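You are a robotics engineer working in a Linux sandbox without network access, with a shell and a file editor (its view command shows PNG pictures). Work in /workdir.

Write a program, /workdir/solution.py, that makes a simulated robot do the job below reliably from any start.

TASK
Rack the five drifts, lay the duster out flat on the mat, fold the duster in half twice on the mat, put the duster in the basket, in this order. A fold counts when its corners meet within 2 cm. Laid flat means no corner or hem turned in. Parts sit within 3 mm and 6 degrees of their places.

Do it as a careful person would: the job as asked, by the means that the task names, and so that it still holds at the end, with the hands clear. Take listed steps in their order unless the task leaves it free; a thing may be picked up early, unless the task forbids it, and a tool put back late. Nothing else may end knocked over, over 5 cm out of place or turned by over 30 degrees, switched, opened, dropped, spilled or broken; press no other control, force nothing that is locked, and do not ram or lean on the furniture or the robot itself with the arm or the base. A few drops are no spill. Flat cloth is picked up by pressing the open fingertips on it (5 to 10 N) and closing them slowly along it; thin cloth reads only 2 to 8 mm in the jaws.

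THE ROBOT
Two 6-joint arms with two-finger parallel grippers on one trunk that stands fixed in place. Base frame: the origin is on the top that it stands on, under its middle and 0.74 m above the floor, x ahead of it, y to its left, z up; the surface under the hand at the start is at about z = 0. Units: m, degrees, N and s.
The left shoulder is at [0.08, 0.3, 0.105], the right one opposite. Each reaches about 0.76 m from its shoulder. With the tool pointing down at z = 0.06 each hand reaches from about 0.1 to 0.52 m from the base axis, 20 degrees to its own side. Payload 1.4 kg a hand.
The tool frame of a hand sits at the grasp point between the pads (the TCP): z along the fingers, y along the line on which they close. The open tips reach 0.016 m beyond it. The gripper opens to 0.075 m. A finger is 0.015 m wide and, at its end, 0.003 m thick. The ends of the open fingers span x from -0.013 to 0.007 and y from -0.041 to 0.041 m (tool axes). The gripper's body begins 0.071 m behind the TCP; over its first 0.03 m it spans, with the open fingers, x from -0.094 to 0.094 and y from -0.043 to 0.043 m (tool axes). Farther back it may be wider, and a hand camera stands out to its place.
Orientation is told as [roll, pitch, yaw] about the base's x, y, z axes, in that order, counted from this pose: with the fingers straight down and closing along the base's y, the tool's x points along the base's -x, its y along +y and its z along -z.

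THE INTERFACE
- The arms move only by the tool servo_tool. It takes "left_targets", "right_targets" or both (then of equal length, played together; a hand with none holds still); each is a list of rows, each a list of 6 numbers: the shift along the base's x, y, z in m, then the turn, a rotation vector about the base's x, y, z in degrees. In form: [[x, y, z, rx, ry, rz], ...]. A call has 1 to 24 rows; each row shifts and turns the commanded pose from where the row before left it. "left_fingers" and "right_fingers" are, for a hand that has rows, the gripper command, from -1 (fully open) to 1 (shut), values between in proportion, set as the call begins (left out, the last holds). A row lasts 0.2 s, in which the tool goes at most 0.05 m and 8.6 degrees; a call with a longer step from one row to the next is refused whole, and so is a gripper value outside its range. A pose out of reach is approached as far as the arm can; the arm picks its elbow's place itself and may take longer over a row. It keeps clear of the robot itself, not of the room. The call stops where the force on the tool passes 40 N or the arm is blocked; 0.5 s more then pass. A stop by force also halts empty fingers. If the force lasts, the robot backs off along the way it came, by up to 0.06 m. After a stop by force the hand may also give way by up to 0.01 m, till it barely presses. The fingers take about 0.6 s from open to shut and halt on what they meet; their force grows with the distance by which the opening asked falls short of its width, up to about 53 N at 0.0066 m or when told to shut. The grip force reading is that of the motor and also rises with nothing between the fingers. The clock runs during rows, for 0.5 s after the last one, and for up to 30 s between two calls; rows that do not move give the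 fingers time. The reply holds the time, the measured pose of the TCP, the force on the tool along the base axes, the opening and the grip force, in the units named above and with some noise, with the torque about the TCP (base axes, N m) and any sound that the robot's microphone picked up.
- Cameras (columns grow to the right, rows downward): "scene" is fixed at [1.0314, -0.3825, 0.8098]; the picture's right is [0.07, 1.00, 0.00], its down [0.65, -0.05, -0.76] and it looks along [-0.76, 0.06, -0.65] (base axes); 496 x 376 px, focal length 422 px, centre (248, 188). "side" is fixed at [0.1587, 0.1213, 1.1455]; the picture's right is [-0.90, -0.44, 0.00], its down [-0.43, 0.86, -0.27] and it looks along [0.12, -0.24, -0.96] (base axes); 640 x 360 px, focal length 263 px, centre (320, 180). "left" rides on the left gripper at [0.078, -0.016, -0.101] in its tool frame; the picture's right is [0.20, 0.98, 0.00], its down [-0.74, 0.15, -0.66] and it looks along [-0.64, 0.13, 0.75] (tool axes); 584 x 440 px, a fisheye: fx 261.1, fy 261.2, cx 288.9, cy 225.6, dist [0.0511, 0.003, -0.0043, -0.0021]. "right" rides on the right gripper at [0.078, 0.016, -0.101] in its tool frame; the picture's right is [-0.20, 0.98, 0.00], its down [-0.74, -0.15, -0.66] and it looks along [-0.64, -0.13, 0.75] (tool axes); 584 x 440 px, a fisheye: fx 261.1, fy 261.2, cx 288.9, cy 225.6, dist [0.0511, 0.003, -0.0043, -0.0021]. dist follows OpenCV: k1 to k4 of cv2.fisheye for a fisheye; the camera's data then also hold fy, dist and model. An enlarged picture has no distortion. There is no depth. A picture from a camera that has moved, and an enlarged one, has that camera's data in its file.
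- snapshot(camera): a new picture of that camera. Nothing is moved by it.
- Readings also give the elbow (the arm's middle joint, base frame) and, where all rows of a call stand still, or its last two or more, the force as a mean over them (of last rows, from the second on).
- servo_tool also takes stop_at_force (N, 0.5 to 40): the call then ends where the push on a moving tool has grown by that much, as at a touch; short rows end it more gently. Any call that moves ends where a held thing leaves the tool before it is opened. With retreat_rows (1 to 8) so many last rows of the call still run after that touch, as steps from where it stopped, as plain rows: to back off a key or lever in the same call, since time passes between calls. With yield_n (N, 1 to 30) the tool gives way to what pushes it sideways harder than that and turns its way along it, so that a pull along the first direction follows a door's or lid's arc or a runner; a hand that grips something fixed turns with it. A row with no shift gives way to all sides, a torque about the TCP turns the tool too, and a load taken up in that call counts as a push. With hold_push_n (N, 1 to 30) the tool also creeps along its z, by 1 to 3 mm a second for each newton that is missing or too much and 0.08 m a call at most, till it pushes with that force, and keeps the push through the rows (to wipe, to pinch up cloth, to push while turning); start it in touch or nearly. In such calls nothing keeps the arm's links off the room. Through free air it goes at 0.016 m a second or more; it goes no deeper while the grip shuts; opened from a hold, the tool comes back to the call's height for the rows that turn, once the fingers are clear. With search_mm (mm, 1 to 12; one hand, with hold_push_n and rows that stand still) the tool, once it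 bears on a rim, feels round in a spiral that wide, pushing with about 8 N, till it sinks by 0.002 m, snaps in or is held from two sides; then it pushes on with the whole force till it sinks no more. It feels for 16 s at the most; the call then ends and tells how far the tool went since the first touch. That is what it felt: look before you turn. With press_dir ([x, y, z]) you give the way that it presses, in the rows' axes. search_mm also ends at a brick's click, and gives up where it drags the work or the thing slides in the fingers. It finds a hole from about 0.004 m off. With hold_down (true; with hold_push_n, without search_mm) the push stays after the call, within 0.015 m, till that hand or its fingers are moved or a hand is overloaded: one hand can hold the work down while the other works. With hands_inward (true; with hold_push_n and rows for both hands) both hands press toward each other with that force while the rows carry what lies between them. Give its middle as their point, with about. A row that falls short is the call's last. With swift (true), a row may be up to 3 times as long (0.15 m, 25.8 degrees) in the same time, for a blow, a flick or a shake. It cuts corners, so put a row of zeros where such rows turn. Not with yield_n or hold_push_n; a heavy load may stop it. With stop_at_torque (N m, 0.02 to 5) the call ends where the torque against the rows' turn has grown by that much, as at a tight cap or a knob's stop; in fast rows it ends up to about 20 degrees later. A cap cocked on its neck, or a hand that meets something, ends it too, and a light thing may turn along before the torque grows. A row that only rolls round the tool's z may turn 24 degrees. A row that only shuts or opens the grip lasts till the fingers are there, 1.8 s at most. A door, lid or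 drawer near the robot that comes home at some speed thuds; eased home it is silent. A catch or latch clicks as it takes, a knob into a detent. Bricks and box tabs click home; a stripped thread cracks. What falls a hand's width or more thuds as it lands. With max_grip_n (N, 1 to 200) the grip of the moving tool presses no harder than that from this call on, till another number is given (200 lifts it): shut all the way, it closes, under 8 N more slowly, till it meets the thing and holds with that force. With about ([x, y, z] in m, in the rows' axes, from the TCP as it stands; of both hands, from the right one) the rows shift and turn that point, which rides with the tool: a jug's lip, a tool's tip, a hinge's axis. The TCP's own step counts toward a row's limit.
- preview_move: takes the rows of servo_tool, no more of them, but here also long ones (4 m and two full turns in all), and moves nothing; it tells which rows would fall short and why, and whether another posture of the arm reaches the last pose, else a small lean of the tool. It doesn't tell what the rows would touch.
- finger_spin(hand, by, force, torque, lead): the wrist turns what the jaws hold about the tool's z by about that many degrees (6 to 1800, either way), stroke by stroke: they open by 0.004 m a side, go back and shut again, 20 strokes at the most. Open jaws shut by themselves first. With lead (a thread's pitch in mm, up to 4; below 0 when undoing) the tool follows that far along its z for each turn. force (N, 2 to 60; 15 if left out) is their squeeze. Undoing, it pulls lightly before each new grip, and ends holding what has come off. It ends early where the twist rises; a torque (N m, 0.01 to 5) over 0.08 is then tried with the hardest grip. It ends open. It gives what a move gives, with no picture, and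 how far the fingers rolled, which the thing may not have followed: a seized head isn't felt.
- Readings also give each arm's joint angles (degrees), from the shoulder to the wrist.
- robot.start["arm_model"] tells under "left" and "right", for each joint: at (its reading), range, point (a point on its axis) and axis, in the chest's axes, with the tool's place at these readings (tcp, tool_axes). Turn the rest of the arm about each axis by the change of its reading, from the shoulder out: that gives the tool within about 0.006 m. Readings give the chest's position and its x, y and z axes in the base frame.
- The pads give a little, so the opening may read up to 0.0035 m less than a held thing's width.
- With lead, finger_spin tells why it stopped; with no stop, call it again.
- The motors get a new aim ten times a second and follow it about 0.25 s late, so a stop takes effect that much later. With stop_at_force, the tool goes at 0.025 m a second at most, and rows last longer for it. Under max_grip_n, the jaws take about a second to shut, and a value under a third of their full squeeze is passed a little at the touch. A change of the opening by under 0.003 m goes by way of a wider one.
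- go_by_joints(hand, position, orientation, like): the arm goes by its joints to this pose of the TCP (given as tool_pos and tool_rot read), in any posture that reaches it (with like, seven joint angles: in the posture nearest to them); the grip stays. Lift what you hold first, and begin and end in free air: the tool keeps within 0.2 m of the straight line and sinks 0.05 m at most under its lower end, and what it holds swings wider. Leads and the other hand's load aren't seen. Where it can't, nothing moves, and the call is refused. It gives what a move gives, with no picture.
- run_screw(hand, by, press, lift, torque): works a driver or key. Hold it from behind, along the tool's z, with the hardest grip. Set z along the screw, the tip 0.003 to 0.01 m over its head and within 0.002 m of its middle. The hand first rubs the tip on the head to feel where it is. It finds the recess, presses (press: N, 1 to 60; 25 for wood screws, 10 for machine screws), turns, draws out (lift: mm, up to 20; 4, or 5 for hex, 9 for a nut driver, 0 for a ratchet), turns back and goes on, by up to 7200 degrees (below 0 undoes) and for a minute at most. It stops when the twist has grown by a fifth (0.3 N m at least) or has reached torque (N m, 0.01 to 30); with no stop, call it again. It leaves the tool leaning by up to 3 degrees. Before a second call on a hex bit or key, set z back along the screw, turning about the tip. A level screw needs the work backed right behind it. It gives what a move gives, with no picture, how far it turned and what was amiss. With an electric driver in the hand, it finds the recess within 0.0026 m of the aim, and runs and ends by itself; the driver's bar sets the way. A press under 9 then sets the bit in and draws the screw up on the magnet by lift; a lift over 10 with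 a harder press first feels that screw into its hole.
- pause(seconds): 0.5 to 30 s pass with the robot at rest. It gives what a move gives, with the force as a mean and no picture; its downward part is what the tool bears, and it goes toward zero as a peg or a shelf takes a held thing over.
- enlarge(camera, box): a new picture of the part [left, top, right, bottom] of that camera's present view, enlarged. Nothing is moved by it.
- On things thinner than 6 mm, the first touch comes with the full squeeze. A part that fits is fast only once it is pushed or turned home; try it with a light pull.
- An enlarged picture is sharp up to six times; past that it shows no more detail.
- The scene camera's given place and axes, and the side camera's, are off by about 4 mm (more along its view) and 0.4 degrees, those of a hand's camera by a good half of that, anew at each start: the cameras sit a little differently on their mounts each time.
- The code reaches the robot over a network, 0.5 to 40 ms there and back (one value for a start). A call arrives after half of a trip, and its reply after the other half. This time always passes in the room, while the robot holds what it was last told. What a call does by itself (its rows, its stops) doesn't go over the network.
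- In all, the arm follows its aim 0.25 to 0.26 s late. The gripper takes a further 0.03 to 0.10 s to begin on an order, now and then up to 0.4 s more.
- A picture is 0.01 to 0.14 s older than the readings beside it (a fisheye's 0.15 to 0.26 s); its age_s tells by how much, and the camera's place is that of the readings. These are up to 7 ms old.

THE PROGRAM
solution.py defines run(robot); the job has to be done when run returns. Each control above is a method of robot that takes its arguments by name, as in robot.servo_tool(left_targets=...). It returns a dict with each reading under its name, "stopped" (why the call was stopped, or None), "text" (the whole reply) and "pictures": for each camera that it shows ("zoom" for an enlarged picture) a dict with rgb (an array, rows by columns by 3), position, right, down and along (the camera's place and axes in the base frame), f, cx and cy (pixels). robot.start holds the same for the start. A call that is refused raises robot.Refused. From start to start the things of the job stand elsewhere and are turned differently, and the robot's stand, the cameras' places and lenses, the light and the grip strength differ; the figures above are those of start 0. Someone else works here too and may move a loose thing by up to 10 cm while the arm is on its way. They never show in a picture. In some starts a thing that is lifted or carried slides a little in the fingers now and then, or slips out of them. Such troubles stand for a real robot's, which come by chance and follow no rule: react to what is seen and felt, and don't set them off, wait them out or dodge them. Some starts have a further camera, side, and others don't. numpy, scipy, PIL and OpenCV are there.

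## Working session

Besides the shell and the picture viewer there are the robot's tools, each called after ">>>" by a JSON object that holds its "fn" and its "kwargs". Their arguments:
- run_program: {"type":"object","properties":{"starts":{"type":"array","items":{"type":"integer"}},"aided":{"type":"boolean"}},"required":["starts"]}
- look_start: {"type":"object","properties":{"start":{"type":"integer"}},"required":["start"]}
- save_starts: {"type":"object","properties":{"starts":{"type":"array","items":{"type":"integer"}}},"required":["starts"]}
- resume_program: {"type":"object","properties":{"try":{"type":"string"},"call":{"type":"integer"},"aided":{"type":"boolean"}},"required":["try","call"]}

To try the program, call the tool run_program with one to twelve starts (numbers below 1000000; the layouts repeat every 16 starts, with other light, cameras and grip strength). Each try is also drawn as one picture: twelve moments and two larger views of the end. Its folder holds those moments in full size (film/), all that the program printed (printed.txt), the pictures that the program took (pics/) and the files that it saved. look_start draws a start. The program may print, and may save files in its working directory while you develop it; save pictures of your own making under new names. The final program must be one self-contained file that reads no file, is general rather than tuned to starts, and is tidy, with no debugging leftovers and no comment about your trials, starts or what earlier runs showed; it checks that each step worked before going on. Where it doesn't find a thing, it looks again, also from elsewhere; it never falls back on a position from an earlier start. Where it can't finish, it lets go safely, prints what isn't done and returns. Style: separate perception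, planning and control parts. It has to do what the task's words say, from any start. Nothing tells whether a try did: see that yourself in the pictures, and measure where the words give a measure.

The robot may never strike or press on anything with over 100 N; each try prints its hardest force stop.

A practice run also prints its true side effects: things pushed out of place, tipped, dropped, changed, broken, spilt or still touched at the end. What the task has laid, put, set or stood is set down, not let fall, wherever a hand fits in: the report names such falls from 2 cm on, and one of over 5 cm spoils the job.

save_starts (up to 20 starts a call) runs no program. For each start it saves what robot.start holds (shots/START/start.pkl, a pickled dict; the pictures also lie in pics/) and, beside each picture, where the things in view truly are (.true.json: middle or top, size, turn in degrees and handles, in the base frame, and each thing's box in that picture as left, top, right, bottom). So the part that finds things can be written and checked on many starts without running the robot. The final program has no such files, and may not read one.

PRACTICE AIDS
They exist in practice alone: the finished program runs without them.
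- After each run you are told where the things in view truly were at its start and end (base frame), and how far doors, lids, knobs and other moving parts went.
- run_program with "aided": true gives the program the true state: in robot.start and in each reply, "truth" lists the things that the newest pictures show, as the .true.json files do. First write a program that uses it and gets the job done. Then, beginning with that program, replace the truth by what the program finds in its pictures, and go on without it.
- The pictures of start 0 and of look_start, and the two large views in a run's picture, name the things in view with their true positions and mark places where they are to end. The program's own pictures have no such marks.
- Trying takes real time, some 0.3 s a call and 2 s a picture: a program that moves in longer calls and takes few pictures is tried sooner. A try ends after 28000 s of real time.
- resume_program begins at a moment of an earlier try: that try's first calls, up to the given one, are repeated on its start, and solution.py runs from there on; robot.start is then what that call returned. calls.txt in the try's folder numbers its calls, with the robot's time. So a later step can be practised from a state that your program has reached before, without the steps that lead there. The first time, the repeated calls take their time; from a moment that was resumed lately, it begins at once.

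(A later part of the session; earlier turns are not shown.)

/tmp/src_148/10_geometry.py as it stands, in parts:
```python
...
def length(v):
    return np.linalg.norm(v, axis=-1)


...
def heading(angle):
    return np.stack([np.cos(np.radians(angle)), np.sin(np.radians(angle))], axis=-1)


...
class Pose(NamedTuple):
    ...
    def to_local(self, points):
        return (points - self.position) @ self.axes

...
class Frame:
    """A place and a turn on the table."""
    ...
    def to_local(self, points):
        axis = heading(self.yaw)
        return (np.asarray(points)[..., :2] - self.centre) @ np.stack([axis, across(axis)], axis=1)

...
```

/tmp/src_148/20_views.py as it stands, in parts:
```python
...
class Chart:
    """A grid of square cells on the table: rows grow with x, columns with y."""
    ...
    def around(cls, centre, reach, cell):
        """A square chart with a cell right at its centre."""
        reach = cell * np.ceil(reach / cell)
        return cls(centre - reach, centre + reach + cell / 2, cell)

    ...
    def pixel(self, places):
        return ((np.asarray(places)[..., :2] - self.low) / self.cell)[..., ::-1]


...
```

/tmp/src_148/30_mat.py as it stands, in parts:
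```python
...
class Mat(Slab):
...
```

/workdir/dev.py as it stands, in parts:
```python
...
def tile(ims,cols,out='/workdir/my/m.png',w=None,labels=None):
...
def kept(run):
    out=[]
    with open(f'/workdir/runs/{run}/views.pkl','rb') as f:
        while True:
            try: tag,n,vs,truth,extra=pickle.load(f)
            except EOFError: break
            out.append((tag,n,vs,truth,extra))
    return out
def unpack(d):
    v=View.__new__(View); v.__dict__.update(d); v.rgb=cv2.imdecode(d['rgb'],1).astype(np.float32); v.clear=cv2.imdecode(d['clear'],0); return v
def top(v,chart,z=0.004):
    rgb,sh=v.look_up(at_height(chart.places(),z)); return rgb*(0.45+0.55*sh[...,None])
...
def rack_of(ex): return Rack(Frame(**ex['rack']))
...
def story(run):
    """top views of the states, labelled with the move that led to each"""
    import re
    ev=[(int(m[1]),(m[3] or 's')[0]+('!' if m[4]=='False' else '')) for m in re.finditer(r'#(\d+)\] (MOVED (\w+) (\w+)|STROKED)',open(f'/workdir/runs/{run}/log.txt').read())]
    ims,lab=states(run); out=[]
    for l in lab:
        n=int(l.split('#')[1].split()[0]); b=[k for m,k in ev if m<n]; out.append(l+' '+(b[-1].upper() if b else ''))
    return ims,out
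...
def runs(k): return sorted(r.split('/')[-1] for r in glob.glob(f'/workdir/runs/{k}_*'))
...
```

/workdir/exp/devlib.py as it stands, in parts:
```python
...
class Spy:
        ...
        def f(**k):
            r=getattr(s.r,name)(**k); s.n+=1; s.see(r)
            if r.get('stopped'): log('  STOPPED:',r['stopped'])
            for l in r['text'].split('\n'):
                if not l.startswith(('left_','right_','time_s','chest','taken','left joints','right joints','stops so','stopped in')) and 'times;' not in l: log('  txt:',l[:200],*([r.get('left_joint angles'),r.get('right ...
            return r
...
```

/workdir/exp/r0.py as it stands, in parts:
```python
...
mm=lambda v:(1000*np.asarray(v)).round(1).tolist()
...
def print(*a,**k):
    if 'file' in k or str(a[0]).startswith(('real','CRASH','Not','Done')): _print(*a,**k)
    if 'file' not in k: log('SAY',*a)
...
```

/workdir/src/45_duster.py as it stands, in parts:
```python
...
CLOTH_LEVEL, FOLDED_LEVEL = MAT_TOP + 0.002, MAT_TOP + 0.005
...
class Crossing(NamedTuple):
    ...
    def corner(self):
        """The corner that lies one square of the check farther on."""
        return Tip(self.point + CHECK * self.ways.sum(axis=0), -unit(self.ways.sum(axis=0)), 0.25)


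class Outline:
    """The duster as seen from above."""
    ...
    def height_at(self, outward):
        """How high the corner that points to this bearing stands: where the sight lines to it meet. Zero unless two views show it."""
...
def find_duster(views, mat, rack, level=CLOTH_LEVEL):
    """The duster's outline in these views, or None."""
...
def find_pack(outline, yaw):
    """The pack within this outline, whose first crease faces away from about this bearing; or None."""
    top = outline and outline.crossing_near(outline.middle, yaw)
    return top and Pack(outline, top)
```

```bash
cd /workdir && cat dev.py | head -120
```

```text
"""offline helpers"""
import glob,pickle,sys,json,time
for _f in sorted(glob.glob('/workdir/src/*.py')): exec(compile(open(_f).read(),_f,'exec'))
np.set_printoptions(suppress=True,linewidth=200,precision=4)
def shots(run):
    out=[]
    with open(f'/workdir/runs/{run}/shots.pkl','rb') as f:
        while True:
            try: tag,cam,pic,st=pickle.load(f)
            except EOFError: break
            pic['rgb']=cv2.imdecode(pic['rgb'],1); out.append((tag,cam,pic,st))
    return out
def pose_of(st,h): return Pose(np.array(st[h+'_tool_pos']),Rotation.from_euler('xyz',st[h+'_tool_rot'],degrees=True).as_matrix()@FINGERS_DOWN)
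def view_of(pic,st):
    v=View(pic)
    for h in HANDS: v.hide(arm_parts(h,pose_of(st,h),st[h+"_grip_width"],False))
    return v
def tile(ims,cols,out='/workdir/my/m.png',w=None,labels=None):
    ims=[np.ascontiguousarray(np.clip(i,0,255).astype(np.uint8)) for i in ims]
    ims=[np.dstack([i]*3) if i.ndim==2 else i for i in ims]
    if w: ims=[cv2.resize(i,(w,i.shape[0]*w//i.shape[1]),interpolation=cv2.INTER_AREA) for i in ims]
    if labels:
        for i,l in zip(ims,labels): cv2.putText(i,str(l),(2,11),0,0.4,(0,0,0),2); cv2.putText(i,str(l),(2,11),0,0.4,(255,255,255),1)
    H=max(i.shape[0] for i in ims);W=max(i.shape[1] for i in ims)
    ims=[np.pad(i,((0,H-i.shape[0]),(0,W-i.shape[1]),(0,0))) for i in ims]
    while len(ims)%cols: ims.append(ims[0]*0)
    cv2.imwrite(out,np.vstack([np.hstack(ims[i:i+cols]) for i in range(0,len(ims),cols)])[:,:,::-1])
def true(st,name): return next(t for t in st['truth'] if t['name'].startswith(name))
def kept(run):
    out=[]
    with open(f'/workdir/runs/{run}/views.pkl','rb') as f:
        while True:
            try: tag,n,vs,truth,extra=pickle.load(f)
            except EOFError: break
            out.append((tag,n,vs,truth,extra))
    return out
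def unpack(d):
    v=View.__new__(View); v.__dict__.update(d); v.rgb=cv2.imdecode(d['rgb'],1).astype(np.float32); v.clear=cv2.imdecode(d['clear'],0); return v
def top(v,chart,z=0.004):
    rgb,sh=v.look_up(at_height(chart.places(),z)); return rgb*(0.45+0.55*sh[...,None])
def states(run,which=(0,),w=230,tag_='state',cell=0.0015):
    ims=[];lab=[]
    for tag,n,vs,truth,ex in kept(run):
        if tag!=tag_: continue
        c=ex['mat']['centre']; ch=Chart(c-[0.17,0.27],c+[0.28,0.3],cell)
        for k in which:
            im=np.ascontiguousarray(top(unpack(vs[k]),ch))
            for i,p in enumerate(truth.get('duster',{}).get('own_corners',[])): cv2.putText(im,str(i),tuple((ch.pixel(p)+[-6,6]).astype(int).tolist()),0,0.6,(0,160,255),2)
            ims.append(im); lab.append(f'{run[9:]} #{n} {truth.get("duster",{}).get("lies_open","")}')
    return ims,lab
def pic(path):
    d=json.load(open(path[:-4]+'.json')); d['rgb']=cv2.imread(path)[:,:,::-1]; return View(d)
NAMES=['red','purple','blue','green','orange']
def rack_of(ex): return Rack(Frame(**ex['rack']))
def true_drifts(tr,rack):
    r0=np.array(tr['mat']['top'][:2])+[-0.005,-0.335]
    return [(Drift(i,at_height(rack.frame.to_base(np.array(tr[n+' bearing drift']['centre'][:2])-r0),tr[n+' bearing drift']['centre'][2]),UP),tr[n+' bearing drift']['tilt']) for i,n in enumerate(NAMES)]
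def raws(run,k=0,tag_='state'):
    R=[(unpack(vs[k]).rgb,f'{run[9:]} #{n} {tr.get("duster",{}).get("lies_open","")}') for tag,n,vs,tr,ex in kept(run) if tag==tag_ and len(vs)>k]
    return [r[0] for r in R],[r[1] for r in R]
def state(run,n0):
    for tag,n,vs,tr,ex in kept(run):
        if n==n0 and tag=='state':
            mat=Mat(Frame(**ex['mat'])); views=[unpack(v) for v in vs]
            return find_duster(views,mat,rack_of(ex)),mat,views,tr
def replay(move,mat,verbose=True):
    now={h:lookout(h,mat) for h in HANDS}; now.update({h:g.pose.moved(0.03*UP) for h,g in move.grips.items()})
    for stations in move.stretches:
        paths={h:straight(h,now[h],*(s[h] for s in stations),count=2+6//len(stations)) for h in stations[0]}
        paths=steered(paths,now)
        for i in range(len(paths[RIGHT])):
            now={**now,**{h:p[i] for h,p in paths.items()}}
            if verbose: print(' '.join(f'{h[0]} {now[h].at(TIP).round(2)} {joint_angles(h,now[h]).round().astype(int)} b{gap_to_body(h,now[h]):.3f}' for h in paths),f'gap {gap_between_arms(now):.3f}')
        if verbose: print()
def story(run):
    """top views of the states, labelled with the move that led to each"""
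    import re
    ev=[(int(m[1]),(m[3] or 's')[0]+('!' if m[4]=='False' else '')) for m in re.finditer(r'#(\d+)\] (MOVED (\w+) (\w+)|STROKED)',open(f'/workdir/runs/{run}/log.txt').read())]
    ims,lab=states(run); out=[]
    for l in lab:
        n=int(l.split('#')[1].split()[0]); b=[k for m,k in ev if m<n]; out.append(l+' '+(b[-1].upper() if b else ''))
    return ims,out
def film(run,cols=4,w=420,k=0):
    R=[(unpack(vs[min(k,len(vs)-1)]).rgb,f'{run[9:]} #{n} {tag}') for tag,n,vs,tr,ex in kept(run)]
    tile([r[0] for r in R],cols,w=w,labels=[r[1] for r in R])
def cached():
    for run,n,chart,bits,shape,ex,tr,b in pickle.load(open('/tmp/states.pkl','rb')):
        mask=np.unpackbits(bits)[:shape[0]*shape[1]].reshape(shape).astype(bool)
        yield run,n,Outline(chart,mask,[],CLOTH_LEVEL),Mat(Frame(**ex['mat'])),tr,Basket(Frame(np.array(b['centre'][:2]),b['yaw']))
def worst(move,mat):
    now={h:lookout(h,mat) for h in HANDS}; now.update({h:g.pose.moved(0.03*UP) for h,g in move.grips.items()}); out=[]
    for stations in move.stretches:
        paths=steered({h:straight(h,now[h],*(s[h] for s in stations),count=2+6//len(stations)) for h in stations[0]},now)
        c=timed({h:joint_angles(h,Pose.stacked([now[h]]+p)) for h,p in paths.items()},0.14); P={h:tool_pose(h,a) for h,a in c.items()}
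        out.append((min(gap_to_body(h,p).min() for h,p in P.items()),min(joint_room(h,p).min() for h,p in P.items()),gap_between_arms({**now,**P}).min()))
        now={**now,**{h:p[-1] for h,p in paths.items()}}
    return np.array(out)
def stories(run,starts,low=0.0,per=12,cols=6,w=260,skip=0):
    I=[];L=[]
    for s in starts:
        ims,lab=story(f'{run}_start{s}')
        sel=[(i,l[:-1]+'b' if l[-1]=='S' else l) for k,(i,l) in enumerate(zip(ims,lab)) if (float(l.split()[2])>low or l[-1] in 'DE') and not (k+1<len(lab) and lab[k+1].split()[-1]==l.split()[-1] and l.split()[-1] in 'EH' and float(lab[k+1].split()[2])>0.5)][skip:skip+per]
        pad=-len(sel)%cols
        I+=[i for i,l in sel]+[sel[0][0]*0]*pad; L+=[l for i,l in sel]+['']*pad
    tile(I,cols,w=w,labels=L)
def moves(run):
    """(kind, n of state before, n of last state before the next pinch move, open before, open after)"""
    import re
    txt=open(f'/workdir/runs/{run}/log.txt').read()
    mv=[(int(m[1]),m[2]) for m in re.finditer(r'#(\d+)\] MOVED (\w+)',txt)]
    st=[(n,tr.get('duster',{}).get('lies_open')) for tag,n,vs,tr,ex in kept(run) if tag=='state']
    out=[]
    for (n,k),(n2,_) in zip(mv,mv[1:]+[(1e9,'')]):
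        b=[s for s in st if s[0]<=n][-1]; a=[s for s in st if n<s[0]<=n2]
        if a: out.append((k,b,a))
    return out
def tops(run,ns,cell=0.0016):
    out={}
    for tag,n,vs,truth,ex in kept(run):
        if tag=='state' and n in ns:
```

```bash
cd /workdir; cat >> dev.py <<'E'
def packs(pattern,r=0.125,cell=0.0008):
    for run in runs(pattern):
        for tag,n,vs,tr,ex in kept(run):
            if tag in('over_right','over_left'):
                yield run,tag,n,[unpack(v) for v in vs],tr,ex
def pack_image(views,tr,ex,r=0.125,cell=0.0008):
    c=np.array(tr['duster']['own_corners']); ch=Chart.around(np.array(tr['duster']['centre'][:2]),r,cell); im=np.ascontiguousarray(top(views[0],ch,0.008))
    for k,i in ex['ids'].items():
        p=tuple(ch.pixel(c[i]).astype(int).tolist()); cv2.circle(im,p,2,(0,0,255),-1); cv2.putText(im,k,p,0,0.45,(0,60,255),1)
    return im
E
python3 -c "
from dev import *
I=[];L=[]
for run,tag,n,views,tr,ex in packs('155'):
    I.append(pack_image(views,tr,ex)); L.append(f'{run[9:]} #{n} {tag[5]}')
print(len(I)); tile(I[:20],5,labels=L[:20]); tile(I[20:],5,labels=L[20:],out='my/m2.png')
"; grep -A3 -E "MOVED hem" runs/155_start17[245]/log.txt | grep -E "MOVED|STOP" | cut -c1-220
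```

```text
38
runs/155_start172/log.txt:[444s #319] MOVED hem True {'right': ([172.0, -401.6], -93, 20, 0.055, 95), 'left': ([171.7, -147.6], -93, 5, 0.055, 15)}
runs/155_start172/log.txt:[479s #345] MOVED hem True {'left': ([194.1, -149.0], -98, 10, 0.055, 19), 'right': ([173.6, -401.6], -98, 20, 0.055, 43)}
runs/155_start172/log.txt-[492s #353]   STOPPED: stopped in row 6 (right hand): the force on the tool passed its limit at 41 N (the readings are from after the stop); the commanded pose is now the measured one
runs/155_start172/log.txt:[617s #434] MOVED hem True {'left': ([174.9, -129.6], -90, 5, 0.055, 14), 'right': ([173.4, -403.1], -90, 20, 0.055, 100)}
runs/155_start172/log.txt-[631s #442]   STOPPED: stopped in row 6 (right hand): the force on the tool passed its limit at 43 N (the readings are from after the stop); the commanded pose is now the measured one
runs/155_start172/log.txt:[635s #449] MOVED hem True {'left': ([171.9, -131.1], -89, 5, 0.055, 14), 'right': ([173.3, -404.6], -89, 20, 0.055, 102)}
runs/155_start172/log.txt-[648s #457]   STOPPED: stopped in row 6 (right hand): the force on the tool passed its limit at 44 N (the readings are from after the stop); the commanded pose is now the measured one
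runs/155_start172/log.txt:[652s #464] MOVED hem True {'left': ([171.9, -131.1], -89, 5, 0.055, 14), 'right': ([174.8, -404.6], -89, 20, 0.055, 90)}
runs/155_start172/log.txt-[665s #472]   STOPPED: stopped in row 6 (right hand): the force on the tool passed its limit at 43 N (the readings are from after the stop); the commanded pose is now the measured one
runs/155_start172/log.txt:[670s #479] MOVED hem True {'left': ([167.4, -129.6], -89, 5, 0.055, 14), 'right': ([174.8, -404.6], -89, 20, 0.055, 90)}
runs/155_start172/log.txt-[683s #487]   STOPPED: stopped in row 5 (right hand): the force on the tool passed its limit at 44 N (the readings are from after the stop); the commanded pose is now the measured one
runs/155_start172/log.txt:[687s #494] MOVED hem True {'left': ([171.9, -131.1], -90, 5, 0.055, 14), 'right': ([173.4, -404.6], -90, 20, 0.055, 98)}
runs/155_start172/log.txt-[700s #502]   STOPPED: stopped in row 6 (right hand): the force on the tool passed its limit at 43 N (the readings are from after the stop); the commanded pose is now the measured one
runs/155_start174/log.txt:[276s #223] MOVED hem True {'left': ([174.4, -138.9], -91, 5, 0.055, 14), 'right': ([171.5, -409.4], -91, 20, 0.055, 85)}
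runs/155_start174/log.txt:[314s #248] MOVED hem True {'left': ([208.7, -138.9], -96, 5, 0.055, 15), 'right': ([171.7, -412.4], -96, 20, 0.055, 37)}
runs/155_start175/log.txt:[403s #306] MOVED hem True {'left': ([172.0, -132.2], -89, 5, 0.055, 14), 'right': ([177.9, -404.2], -89, 20, 0.055, 65)}
runs/155_start175/log.txt:[445s #337] MOVED hem True {'left': ([197.4, -135.2], -93, 5, 0.055, 14), 'right': ([179.6, -404.2], -93, 20, 0.055, 37)}
runs/155_start175/log.txt:[487s #368] MOVED hem True {'left': ([219.8, -132.2], -97, 5, 0.055, 15), 'right': ([181.2, -404.2], -97, 15, 0.055, 34)}
runs/155_start175/log.txt:[645s #471] MOVED hem True {'left': ([228.5, -126.1], -104, 5, 0.055, 17), 'right': ([177.0, -389.2], -104, 15, 0.055, 36)}
```

View /workdir/my/m.png

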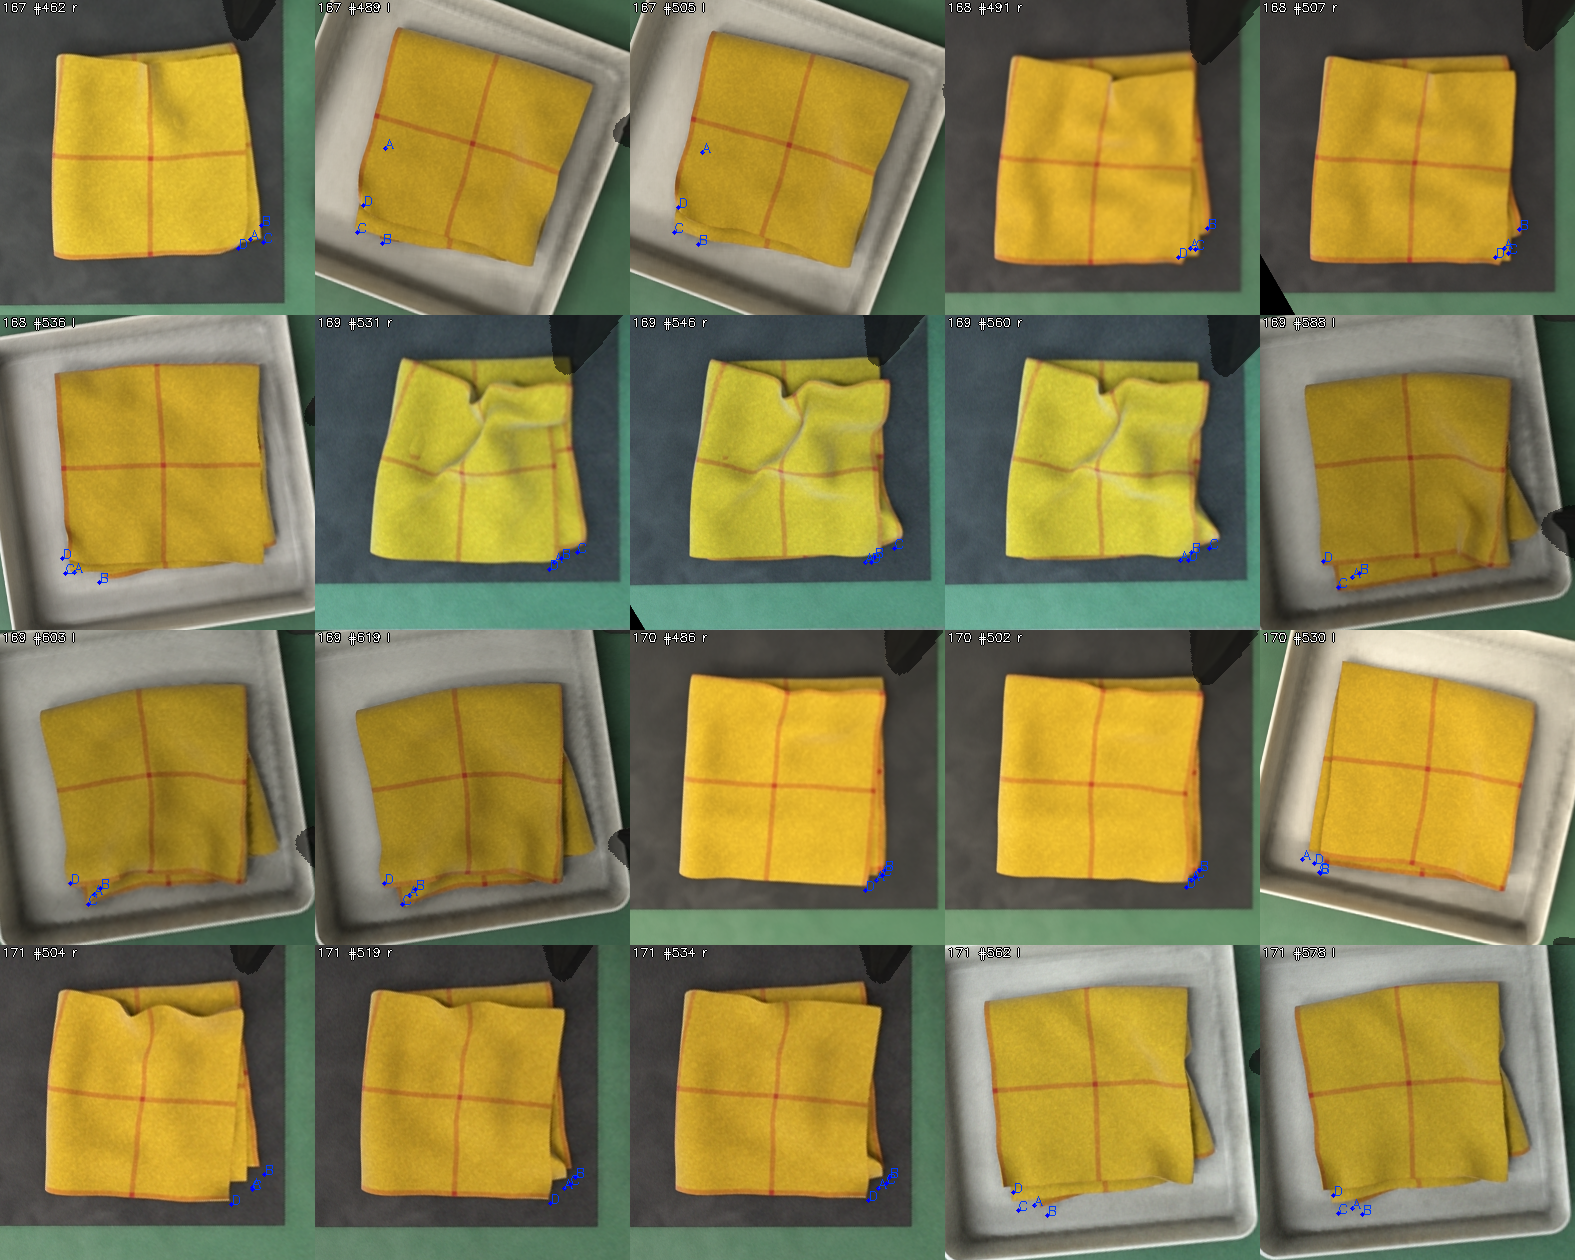

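```bash
cd /workdir && python3 -c "
from dev import *
I=[];L=[]
for s,a,b in ((173,-6,None),(178,-10,None),(168,2,10),(175,-9,None)):
    i,l=story(f'155_start{s}'); I+=i[a:b]; L+=l[a:b]
tile(I,7,w=225,labels=L)
"; grep -h "PHASE fold " runs/155*/log.txt; grep -n -B1 -A14 "^def hardship" src/*.py; grep -n -A12 "^def crowding" src/*.py; sed -n 1,60p src/62_drift_plans.py
```

```text
[517s #360] PHASE fold  open 1.0
[604s #407] PHASE fold  open 0.99
[555s #455] PHASE fold  open 1.0
[532s #401] PHASE fold  open 1.0
[548s #408] PHASE fold  open 1.0
[442s #321] PHASE fold  open 1.0
[407s #305] PHASE fold  open 1.0
[344s #252] PHASE fold  open 0.98
[446s #337] PHASE fold  open 1.0
[352s #278] PHASE fold  open 1.0
src/60_paths.py-11-
src/60_paths.py:12:def hardship(hand, poses):
src/60_paths.py-13-    """Zero for poses that the arm takes with room to spare; grows with what is missing."""
src/60_paths.py-14-    return (np.maximum(JOINT_SPARE - joint_room(hand, poses), 0.0)
src/60_paths.py-15-            + 400 * np.maximum(BODY_SPARE - gap_to_body(hand, poses), 0.0)
src/60_paths.py-16-            + 200 * np.maximum(AXIS_SPARE - length(poses.at(WRIST_IN_TOOL)[..., :2] - FOOT[hand]), 0.0))
src/60_paths.py-17-
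src/60_paths.py-18-
src/60_paths.py-19-def crowding(poses):
src/60_paths.py-20-    """Zero where the two arms, at these poses, have room between them; grows with what is missing."""
src/60_paths.py-21-    return 400 * np.maximum(ARM_SPARE - gap_between_arms(poses), 0.0)
src/60_paths.py-22-
src/60_paths.py-23-
src/60_paths.py-24-def shifted(poses, shift):
src/60_paths.py-25-    return {hand: pose.moved(shift) for hand, pose in poses.items()}
src/60_paths.py-26-
src/60_paths.py:19:def crowding(poses):
src/60_paths.py-20-    """Zero where the two arms, at these poses, have room between them; grows with what is missing."""
src/60_paths.py-21-    return 400 * np.maximum(ARM_SPARE - gap_between_arms(poses), 0.0)
src/60_paths.py-22-
src/60_paths.py-23-
src/60_paths.py-24-def shifted(poses, shift):
src/60_paths.py-25-    return {hand: pose.moved(shift) for hand, pose in poses.items()}
src/60_paths.py-26-
src/60_paths.py-27-
src/60_paths.py-28-def holding_pose(hand, tip, axes):
src/60_paths.py-29-    """The pose that puts the fingertips at `tip`, as near to the given axes as the arm can take it."""
src/60_paths.py-30-    lean, towards, twist = box_points(range(0, 90, 6), range(0, 360, 30), range(-90, 91, 15)).T
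src/60_paths.py-31-    options = Pose.placing(TIP, tip, leaning(lean, towards + arm_bearing(hand, tip)) @ turn(column(twist) * UP) @ axes)


# ======================================================================================
# Planning: how to hold a drift
# ======================================================================================

GRIP_BELOW_HEAD = 0.011
WIDE_MARGIN, NARROW_MARGIN = 0.02, 0.01
WANTED_CLEARANCE = 0.012
SLANTS_TO_RACK, SLANT_TO_STAND = (-8, 38), 60


def obstacles(drifts, rack):
    """Balls (x, y, z, radius) that stand for these drifts and the rack's tubes."""
    balls = [[*(drift.centre + share * (DRIFT_LENGTH / 2 - 0.7 * drift.radius) * drift.axis), drift.radius]
             for drift in drifts for share in (-0.5, 0.3, 1.0)]
    tubes = [[*rack.socket(i), rack.LIP - 0.8 * bore - 0.003, bore + rack.WALL] for i, bore in enumerate(rack.BORES)]
    return np.array(balls + tubes)


def clearance(hand, poses, opening, balls):
    """The room between the hand, at each of these poses, and the balls or the table."""
    parts = hand_parts(opening)[:3] + camera_parts(hand)[:1]
    local = np.vstack([points_within(corners, count) for corners, count in zip(parts, (9, 9, 4, 3))])
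    points = poses.position[:, None] + local @ np.swapaxes(poses.axes, -1, -2)
    gaps = [length(points - ball[:3]).min(axis=1) - ball[3] for ball in balls]
    return np.min(gaps + [(points[..., 2] + np.where(local[:, 2] > 0, 0.011, 0.004)).min(axis=1)], axis=0)


def awkwardness(hand, poses, opening, balls):
    """Zero where the hand can come down to these poses with room to spare."""
    cost = 30 * hardship(hand, poses) + 10 * hardship(hand, poses.moved(0.04 * UP))
    easy = cost < cost.min() + 400
    lacking = 1000 * np.maximum(WANTED_CLEARANCE - clearance(hand, poses.item(easy), opening, balls), 0.0)
    cost[easy] += 3 * lacking + lacking ** 2
    return np.where(easy, cost, np.inf)


def sideways(hand, poses):
    """How far the jaws are turned from the way that the arm points."""
    return np.abs(wrap(bearing(poses.axes[..., 1]) - 90 - arm_bearing(hand, poses.position)))


def slant(held):
    """The lean of the fingers when the drift that they hold, given in tool axes, is upright."""
    return np.degrees(np.arctan2(-held.axis[0], -held.axis[2]))


def bringing(start, end):
    """The shortest turn that takes one direction to another."""
    return Rotation.align_vectors([end], [start])[0].as_matrix()


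def grasp_for(hand, drift, balls):
    """The best grasp of a drift: its cost, its pose, and the drift with its head at the end that is held."""
    pads = np.array([-0.003, 0.0, np.interp(drift.centre[2], (0.008, 0.018), (0.012, 0.005))])
    slants = range(0, 46, 3) if drift.axis[2] > 0.99 else (-90, -72, -55, -40, -20, 0, 15, 30, 42, 55, 72, 90)
    yaw, lean, _ = box_points(range(0, 360, 10), slants, (0,)).T
    further_moves = ((lean < SLANTS_TO_RACK[0]) | (lean > SLANTS_TO_RACK[1])) + 2.0 * (np.abs(lean) > SLANT_TO_STAND)
    grasps = []
```

View /workdir/my/m.png

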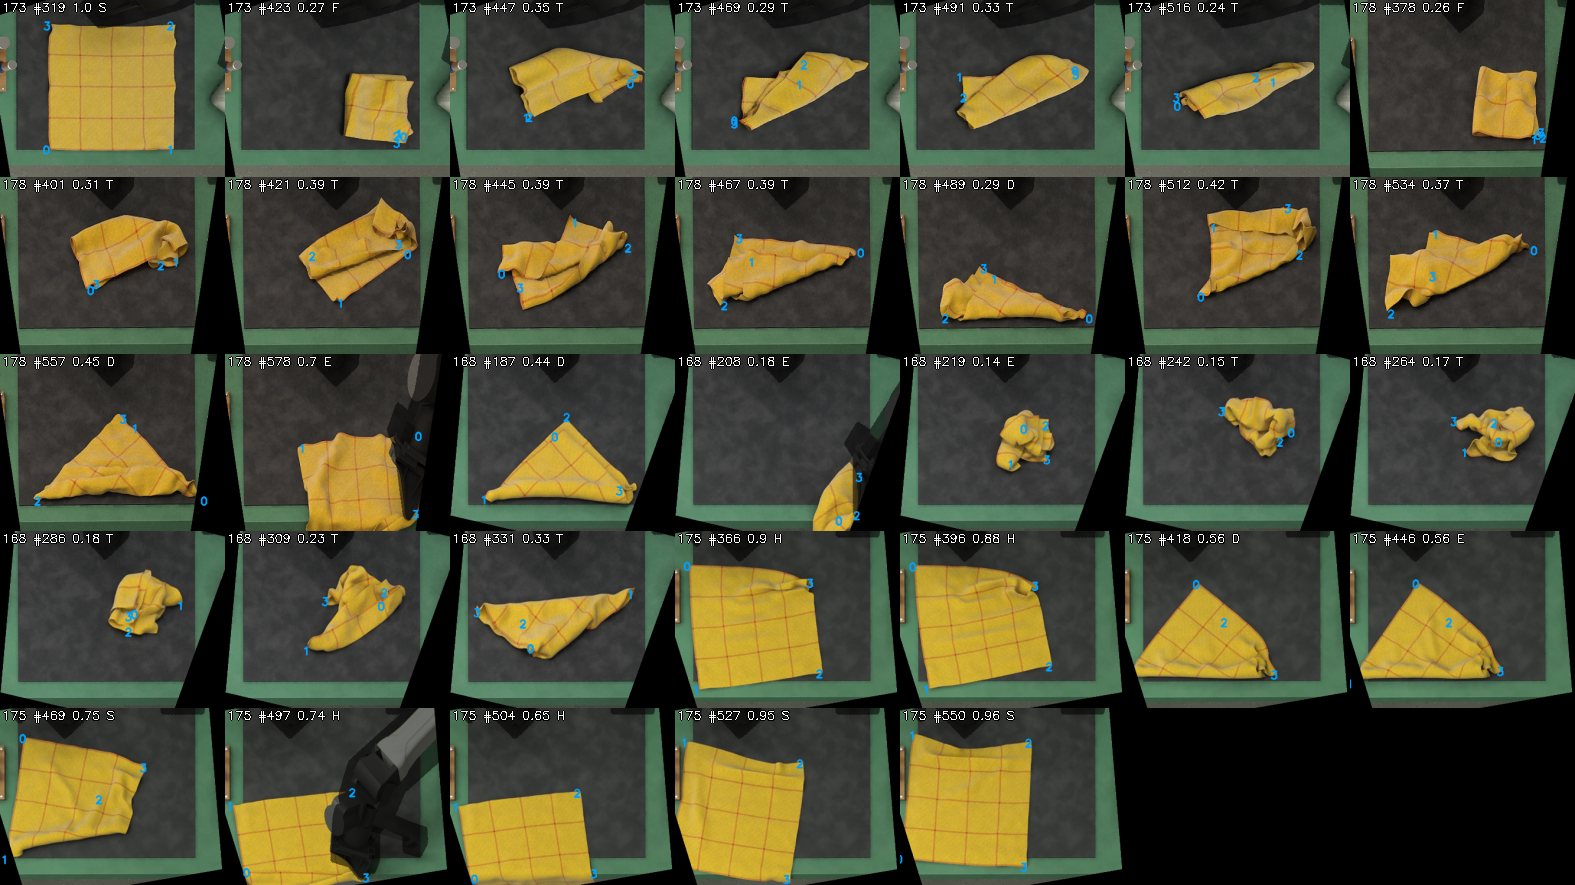

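```bash
cd /workdir && sed -n 1,75p src/30_mat.py; grep -n -A32 "^class Rack" src/40_drifts.py; grep -n -A22 "^class Drift" src/40_drifts.py; grep -n -A14 "^def hand_parts" src/*.py | cut -d- -f3-; grep -n -A28 "def run" src/80_racking.py
```

```text
# ======================================================================================
# Perception: the basket, and the mat and the rack, to whose edges all pictures are tied
# ======================================================================================

MAT_TOP = 0.003
DRIFT_WIDTHS = np.array([0.016, 0.019, 0.022, 0.026, 0.03])
FINE_SEARCH = 0.004
TABLE_COLOUR = np.array([96.0, 138.0, 108.0])


def is_table(rgb):
    return greenness(rgb) > 0.1


def is_grey(rgb):
    return (np.abs(greenness(rgb)) < 0.07) & (np.abs(yellowness(rgb)) < 0.16)


def is_wood(rgb):
    return (greenness(rgb) < -0.05) & (yellowness(rgb) > 0.18)


def is_white(rgb):
    return is_grey(rgb) & (rgb[..., 1] > 115)


class Slab:
    """A low rectangular thing on the table. Each kind has its size, its top and a colour that is plain near the edge."""
    plain_for = 0.004

    def __init__(self, frame):
        self.frame = frame

    def beyond(self, points):
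        """How far these points lie outside; below zero for points on the slab."""
        return (np.abs(self.frame.to_local(points)) - self.size / 2).max(axis=-1)

    def edge_marks(self, view, search):
        """Finds the edge within `search` of where it is expected: pixels, points on it, outward normals."""
        points, normals = rectangle_rim(self.frame, self.size)
        points = at_height(points, np.where(dot(view.position[:2] - points, normals) > 0, 0.0, self.top))
        offsets = np.arange(-search - 0.004, search + 0.004, 0.0005)
        outward = at_height(normals, 0.0)
        rgb, shown = view.look_up(points[:, None] + column(offsets) * outward[:, None])
        fits = np.roll(self.has_colour(rgb) & shown, 8, axis=1) & np.roll(is_table(rgb) & shown, -8, axis=1)
        fits[:, :8] = fits[:, -8:] = False
        rise = ndimage.gaussian_filter1d(rgb[..., 1] - rgb[..., 0], 2.0, axis=1, order=1)
        offset, strength = peak_offsets(np.where(fits, rise, 0.0), offsets)
        good = (strength > 0.6) & self.has_colour(view.look_up(points + column(offset - self.plain_for) * outward)[0])
        return view.project(points + column(offset) * outward)[good], points[good], normals[good]

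    def fit_to(self, view, search):
        """Moves the frame onto the edges that the picture shows. Returns how many marks then agree."""
        for reach in (search, search / 2, FINE_SEARCH, FINE_SEARCH):
            pixels, points, normals = self.edge_marks(view, reach)
            if len(pixels) < 10:
                return 0
            gaps = edge_gaps(view.position, view.rays(pixels), points, normals)
            slopes = np.column_stack([normals, dot(across(points[:, :2] - self.frame.centre), normals), np.ones(len(gaps))])
            fit = least_squares(lambda x: np.append(slopes @ x - gaps, x[3]), np.zeros(4), loss="soft_l1", f_scale=reach / 8)
            self.frame = Frame(self.frame.centre + fit.x[:2], self.frame.yaw + np.degrees(fit.x[2]))
        return np.sum(np.abs(fit.fun) < self.size.max() / 150)


class Mat(Slab):
    size, top, period, plain_for = np.array([0.42, 0.45]), MAT_TOP, 180, 0.012
    has_colour = staticmethod(is_grey)

    @property
    def table_rim(self):
        """The x at which the table ends."""
        return self.frame.centre[0] + self.size[0] / 2 + 0.04

14:class Drift(NamedTuple):
15-    """A drift: its rank by width, its centre and the direction from there to its upper face."""
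16-    index: int
17-    centre: np.ndarray
18-    axis: np.ndarray
19-
20-    @property
21-    def radius(self):
22-        return DRIFT_WIDTHS[self.index] / 2
23-
24-    @property
25-    def head(self):
26-        return self.centre + DRIFT_LENGTH / 2 * self.axis
27-
28-    @property
29-    def foot(self):
30-        return self.centre - DRIFT_LENGTH / 2 * self.axis
31-
32-    def end_for_end(self):
33-        return self._replace(axis=-self.axis)
34-
35-    def in_tool(self, pose):
36-        return Drift(self.index, pose.to_local(self.centre), self.axis @ pose.axes)
src/20_views.py:14:def hand_parts(opening):
    """Corner points of the gripper's convex parts, in tool axes."""
    finger = np.vstack([box_points((-0.008, 0.004), (0.0, 0.003), (0.017,)),
                        box_points((-0.085, 0.012), (0.0, 0.025), (-0.064,))]) + [0, opening / 2, 0]
    return [finger, finger * [1, -1, 1],
            box_points((-0.094, 0.002), (-0.066, 0.066), (-0.066, -0.1)),
            box_points((-0.078, -0.01), (-0.034, 0.034), (-0.1, -0.2))]


def camera_parts(hand):
    """Corner points of a hand's camera and of its stalk, in tool axes."""
    box = box_points((0.07, 0.108), (-0.004, 0.04), (-0.132, -0.094))
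    stalk = np.vstack([box_points((-0.01,), (-0.01, 0.01), (-0.16, -0.145)), box_points((0.09,), (0.005, 0.025), (-0.14, -0.125))])
    return [corners * [1, MIRROR[hand], 1] for corners in (box, stalk)]

45:    def run(self):
46-        failures = np.zeros(len(DRIFT_WIDTHS))
47-        for _ in range(24):
48-            self.survey()
49-            if self.rack.filled.all():
50-                return
51-            grasps = [grasp_for(RIGHT, self.drifts[i], self.balls(i)) for i in np.flatnonzero(~self.rack.filled)]
52-            _, grasp, drift = min(grasps, key=lambda grasp: (not self.in_the_way(grasp[2]) or failures[grasp[2].index] > 3,
53-                                                             grasp[0] + 40 * failures[grasp[2].index]))
54-            try:
55-                self.pick_up(drift, grasp)
56-                if SLANTS_TO_RACK[0] - 3 < slant(self.held) < SLANTS_TO_RACK[1] + 3:
57-                    self.insert()
58-            except Mishap as mishap:
59-                print(f"The {DRIFT_NAMES[drift.index]} drift: {mishap}.")
60-                failures[drift.index] += 1
61-            self.free_hands()
62-        raise GiveUp("not all the drifts would go in")
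63-
64-    def in_the_way(self, drift):
65-        """Whether a drift has come to lie among the tubes."""
66-        return self.rack.beyond(drift.centre) < 0
67-
68-    def balls(self, index):
69-        return obstacles([drift for i, drift in self.drifts.items() if i != index], self.rack)
70-
71-    def survey(self):
72-        """Finds all the drifts, looking from more sides for as long as one of them is in doubt."""
73-        rig, rack, paints, support = self.rig, self.rack, [], {}
```

```bash
cd /workdir && cat > /tmp/p1.py <<'E'
from dev import *
R=[]
for run,tag,n,views,tr,ex in packs('155'):
    mat=Mat(Frame(**ex['mat'])); o=find_duster(views[:1],mat,rack_of(ex),FOLDED_LEVEL); p=find_pack(o,ex['yaw']); f=p.frame
    c=np.array(tr['duster']['own_corners']); K={k:c[i] for k,i in ex['ids'].items()}
    F=Frame(p.top.corner.point,f.yaw); mm=lambda v:str((1000*np.asarray(v)).round().astype(int).tolist()).replace(' ','')
    near=o.rim[length(o.rim-F.centre)<0.06]; loc=F.to_local(near)
    e1,e2=(loc[np.argmax(loc@heading(b))] for b in (22,68))
    T=Frame(K['D'][:2],f.yaw); tl=T.to_local(c[:,:2]); t1,t2=(tl[np.argmax(tl@heading(b))] for b in (22,68))
    est=max(length(e1-e2),length(e1),length(e2)); tru=max(length((a-b)[:2]) for a in c for b in c)
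    o2=Outline(o.chart,o.mask,views[:1]+views[-1:],FOLDED_LEVEL)
    print(run[9:],n,tag[5],'e',mm(e1),mm(e2),'true',mm(t1),mm(t2),'stair',mm(e2-e1),mm(t2-t1),'est',mm(est),'true',mm(tru),'zD',mm(K['D'][2]),mm(o2.height_at(f.yaw+22)))
E
python3 /tmp/p1.py 2>&1 || PYTHONPATH=. python3 /tmp/p1.py
```

```text
167 462 r e [-8,10] [-11,13] true [-4,20] [-4,20] stair [-3,3] [0,0] est 17 true 26 zD 9 5
167 489 l e [-5,11] [-9,13] true [-1,22] [-1,22] stair [-4,2] [0,0] est 16 true 76 zD 10 9
167 505 l e [-8,10] [-10,11] true [-3,20] [-3,20] stair [-2,1] [0,0] est 15 true 74 zD 11 10
168 491 r e [0,-4] [-10,11] true [0,0] [-24,21] stair [-10,14] [-24,21] est 17 true 33 zD 12 14
168 507 r e [-1,-4] [-6,5] true [-4,10] [-4,10] stair [-5,9] [0,0] est 10 true 29 zD 12 11
168 536 l e [1,-7] [-5,3] true [-3,12] [-3,12] stair [-6,11] [0,0] est 12 true 36 zD 13 3
169 531 r e [-3,0] [-22,25] true [0,0] [-14,22] stair [-19,26] [-14,22] est 34 true 26 zD 6 -7
169 546 r e [-17,-4] [-32,15] true [0,0] [-11,18] stair [-15,19] [-11,18] est 36 true 25 zD 4 -6
169 560 r e [-15,-12] [-32,13] true [0,0] [-10,17] stair [-17,25] [-10,17] est 34 true 25 zD 4 -5
169 588 l e [-3,-2] [-16,24] true [0,0] [-11,21] stair [-14,26] [-11,21] est 30 true 30 zD 5 4
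169 603 l e [-9,-2] [-23,15] true [0,0] [-12,18] stair [-13,16] [-12,18] est 27 true 24 zD 6 5
169 619 l e [-6,-1] [-21,17] true [0,0] [-12,18] stair [-15,18] [-12,18] est 27 true 25 zD 7 6
170 486 r e [0,1] [-16,16] true [0,0] [-17,14] stair [-16,15] [-17,14] est 23 true 22 zD 5 8
170 502 r e [-4,-2] [-13,8] true [0,0] [-13,9] stair [-9,10] [-13,9] est 16 true 16 zD 5 8
170 530 l e [6,-4] [-9,7] true [10,-2] [-6,7] stair [-15,10] [-16,9] est 18 true 19 zD 9 2
171 504 r e [1,-3] [-32,23] true [0,0] [-26,24] stair [-32,26] [-26,24] est 41 true 35 zD 20 16
171 519 r e [-3,-5] [-28,15] true [0,0] [-22,19] stair [-25,19] [-22,19] est 32 true 29 zD 23 14
171 534 r e [-3,-4] [-23,11] true [0,0] [-15,14] stair [-21,15] [-15,14] est 26 true 25 zD 23 13
171 562 l e [-1,-2] [-10,10] true [-3,15] [-3,15] stair [-8,12] [0,0] est 15 true 33 zD 21 5
171 578 l e [-4,-2] [-12,10] true [-3,14] [-3,14] stair [-8,13] [0,0] est 16 true 27 zD 22 8
173 387 r e [0,0] [-21,19] true [0,0] [-17,17] stair [-20,19] [-17,17] est 28 true 24 zD 9 11
173 401 r e [-4,0] [-32,16] true [0,0] [-17,14] stair [-28,16] [-17,14] est 36 true 22 zD 15 17
173 417 r e [-2,-1] [-28,18] true [0,0] [-19,16] stair [-26,18] [-19,16] est 33 true 25 zD 13 15
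174 394 r e [0,-3] [-17,16] true [0,0] [-15,17] stair [-17,19] [-15,17] est 26 true 27 zD 4 4
174 410 r e [-4,-5] [-16,14] true [0,0] [-11,11] stair [-12,19] [-11,11] est 23 true 22 zD 5 5
174 447 l e [7,15] [5,17] true [12,17] [12,17] stair [-2,1] [0,0] est 17 true 21 zD 9 13
174 462 l e [11,14] [10,16] true [14,14] [14,14] stair [-2,1] [0,0] est 18 true 20 zD 15 17
174 476 l e [11,14] [9,15] true [14,14] [14,14] stair [-2,1] [0,0] est 18 true 20 zD 13 16
176 336 r e [-1,2] [-14,19] true [0,0] [-12,14] stair [-14,16] [-12,14] est 24 true 18 zD 9 10
176 350 r e [-6,1] [-15,14] true [0,0] [-7,12] stair [-9,13] [-7,12] est 20 true 17 zD 8 9
176 390 l e [0,1] [-9,18] true [2,2] [-5,17] stair [-9,17] [-7,14] est 20 true 18 zD 11 12
176 404 l e [-10,14] [-12,15] true [4,3] [-3,16] stair [-2,1] [-7,13] est 19 true 16 zD 10 14
177 439 r e [3,-5] [-11,11] true [0,0] [-12,15] stair [-14,16] [-12,15] est 21 true 46 zD 12 0
177 455 r e [3,-6] [-11,7] true [0,0] [-10,14] stair [-14,13] [-10,14] est 19 true 40 zD 11 11
177 472 r e [2,-4] [-9,6] true [0,0] [-8,11] stair [-11,10] [-8,11] est 15 true 36 zD 12 12
177 500 l e [2,-5] [-6,6] true [0,0] [-28,21] stair [-8,11] [-28,21] est 14 true 35 zD 14 7
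178 356 r e [4,-18] [-18,22] true [-10,28] [-10,28] stair [-22,40] [0,0] est 46 true 30 zD 4 14
178 372 r e [2,-15] [-14,16] true [-6,22] [-6,22] stair [-17,32] [0,0] est 36 true 25 zD 6 12
```

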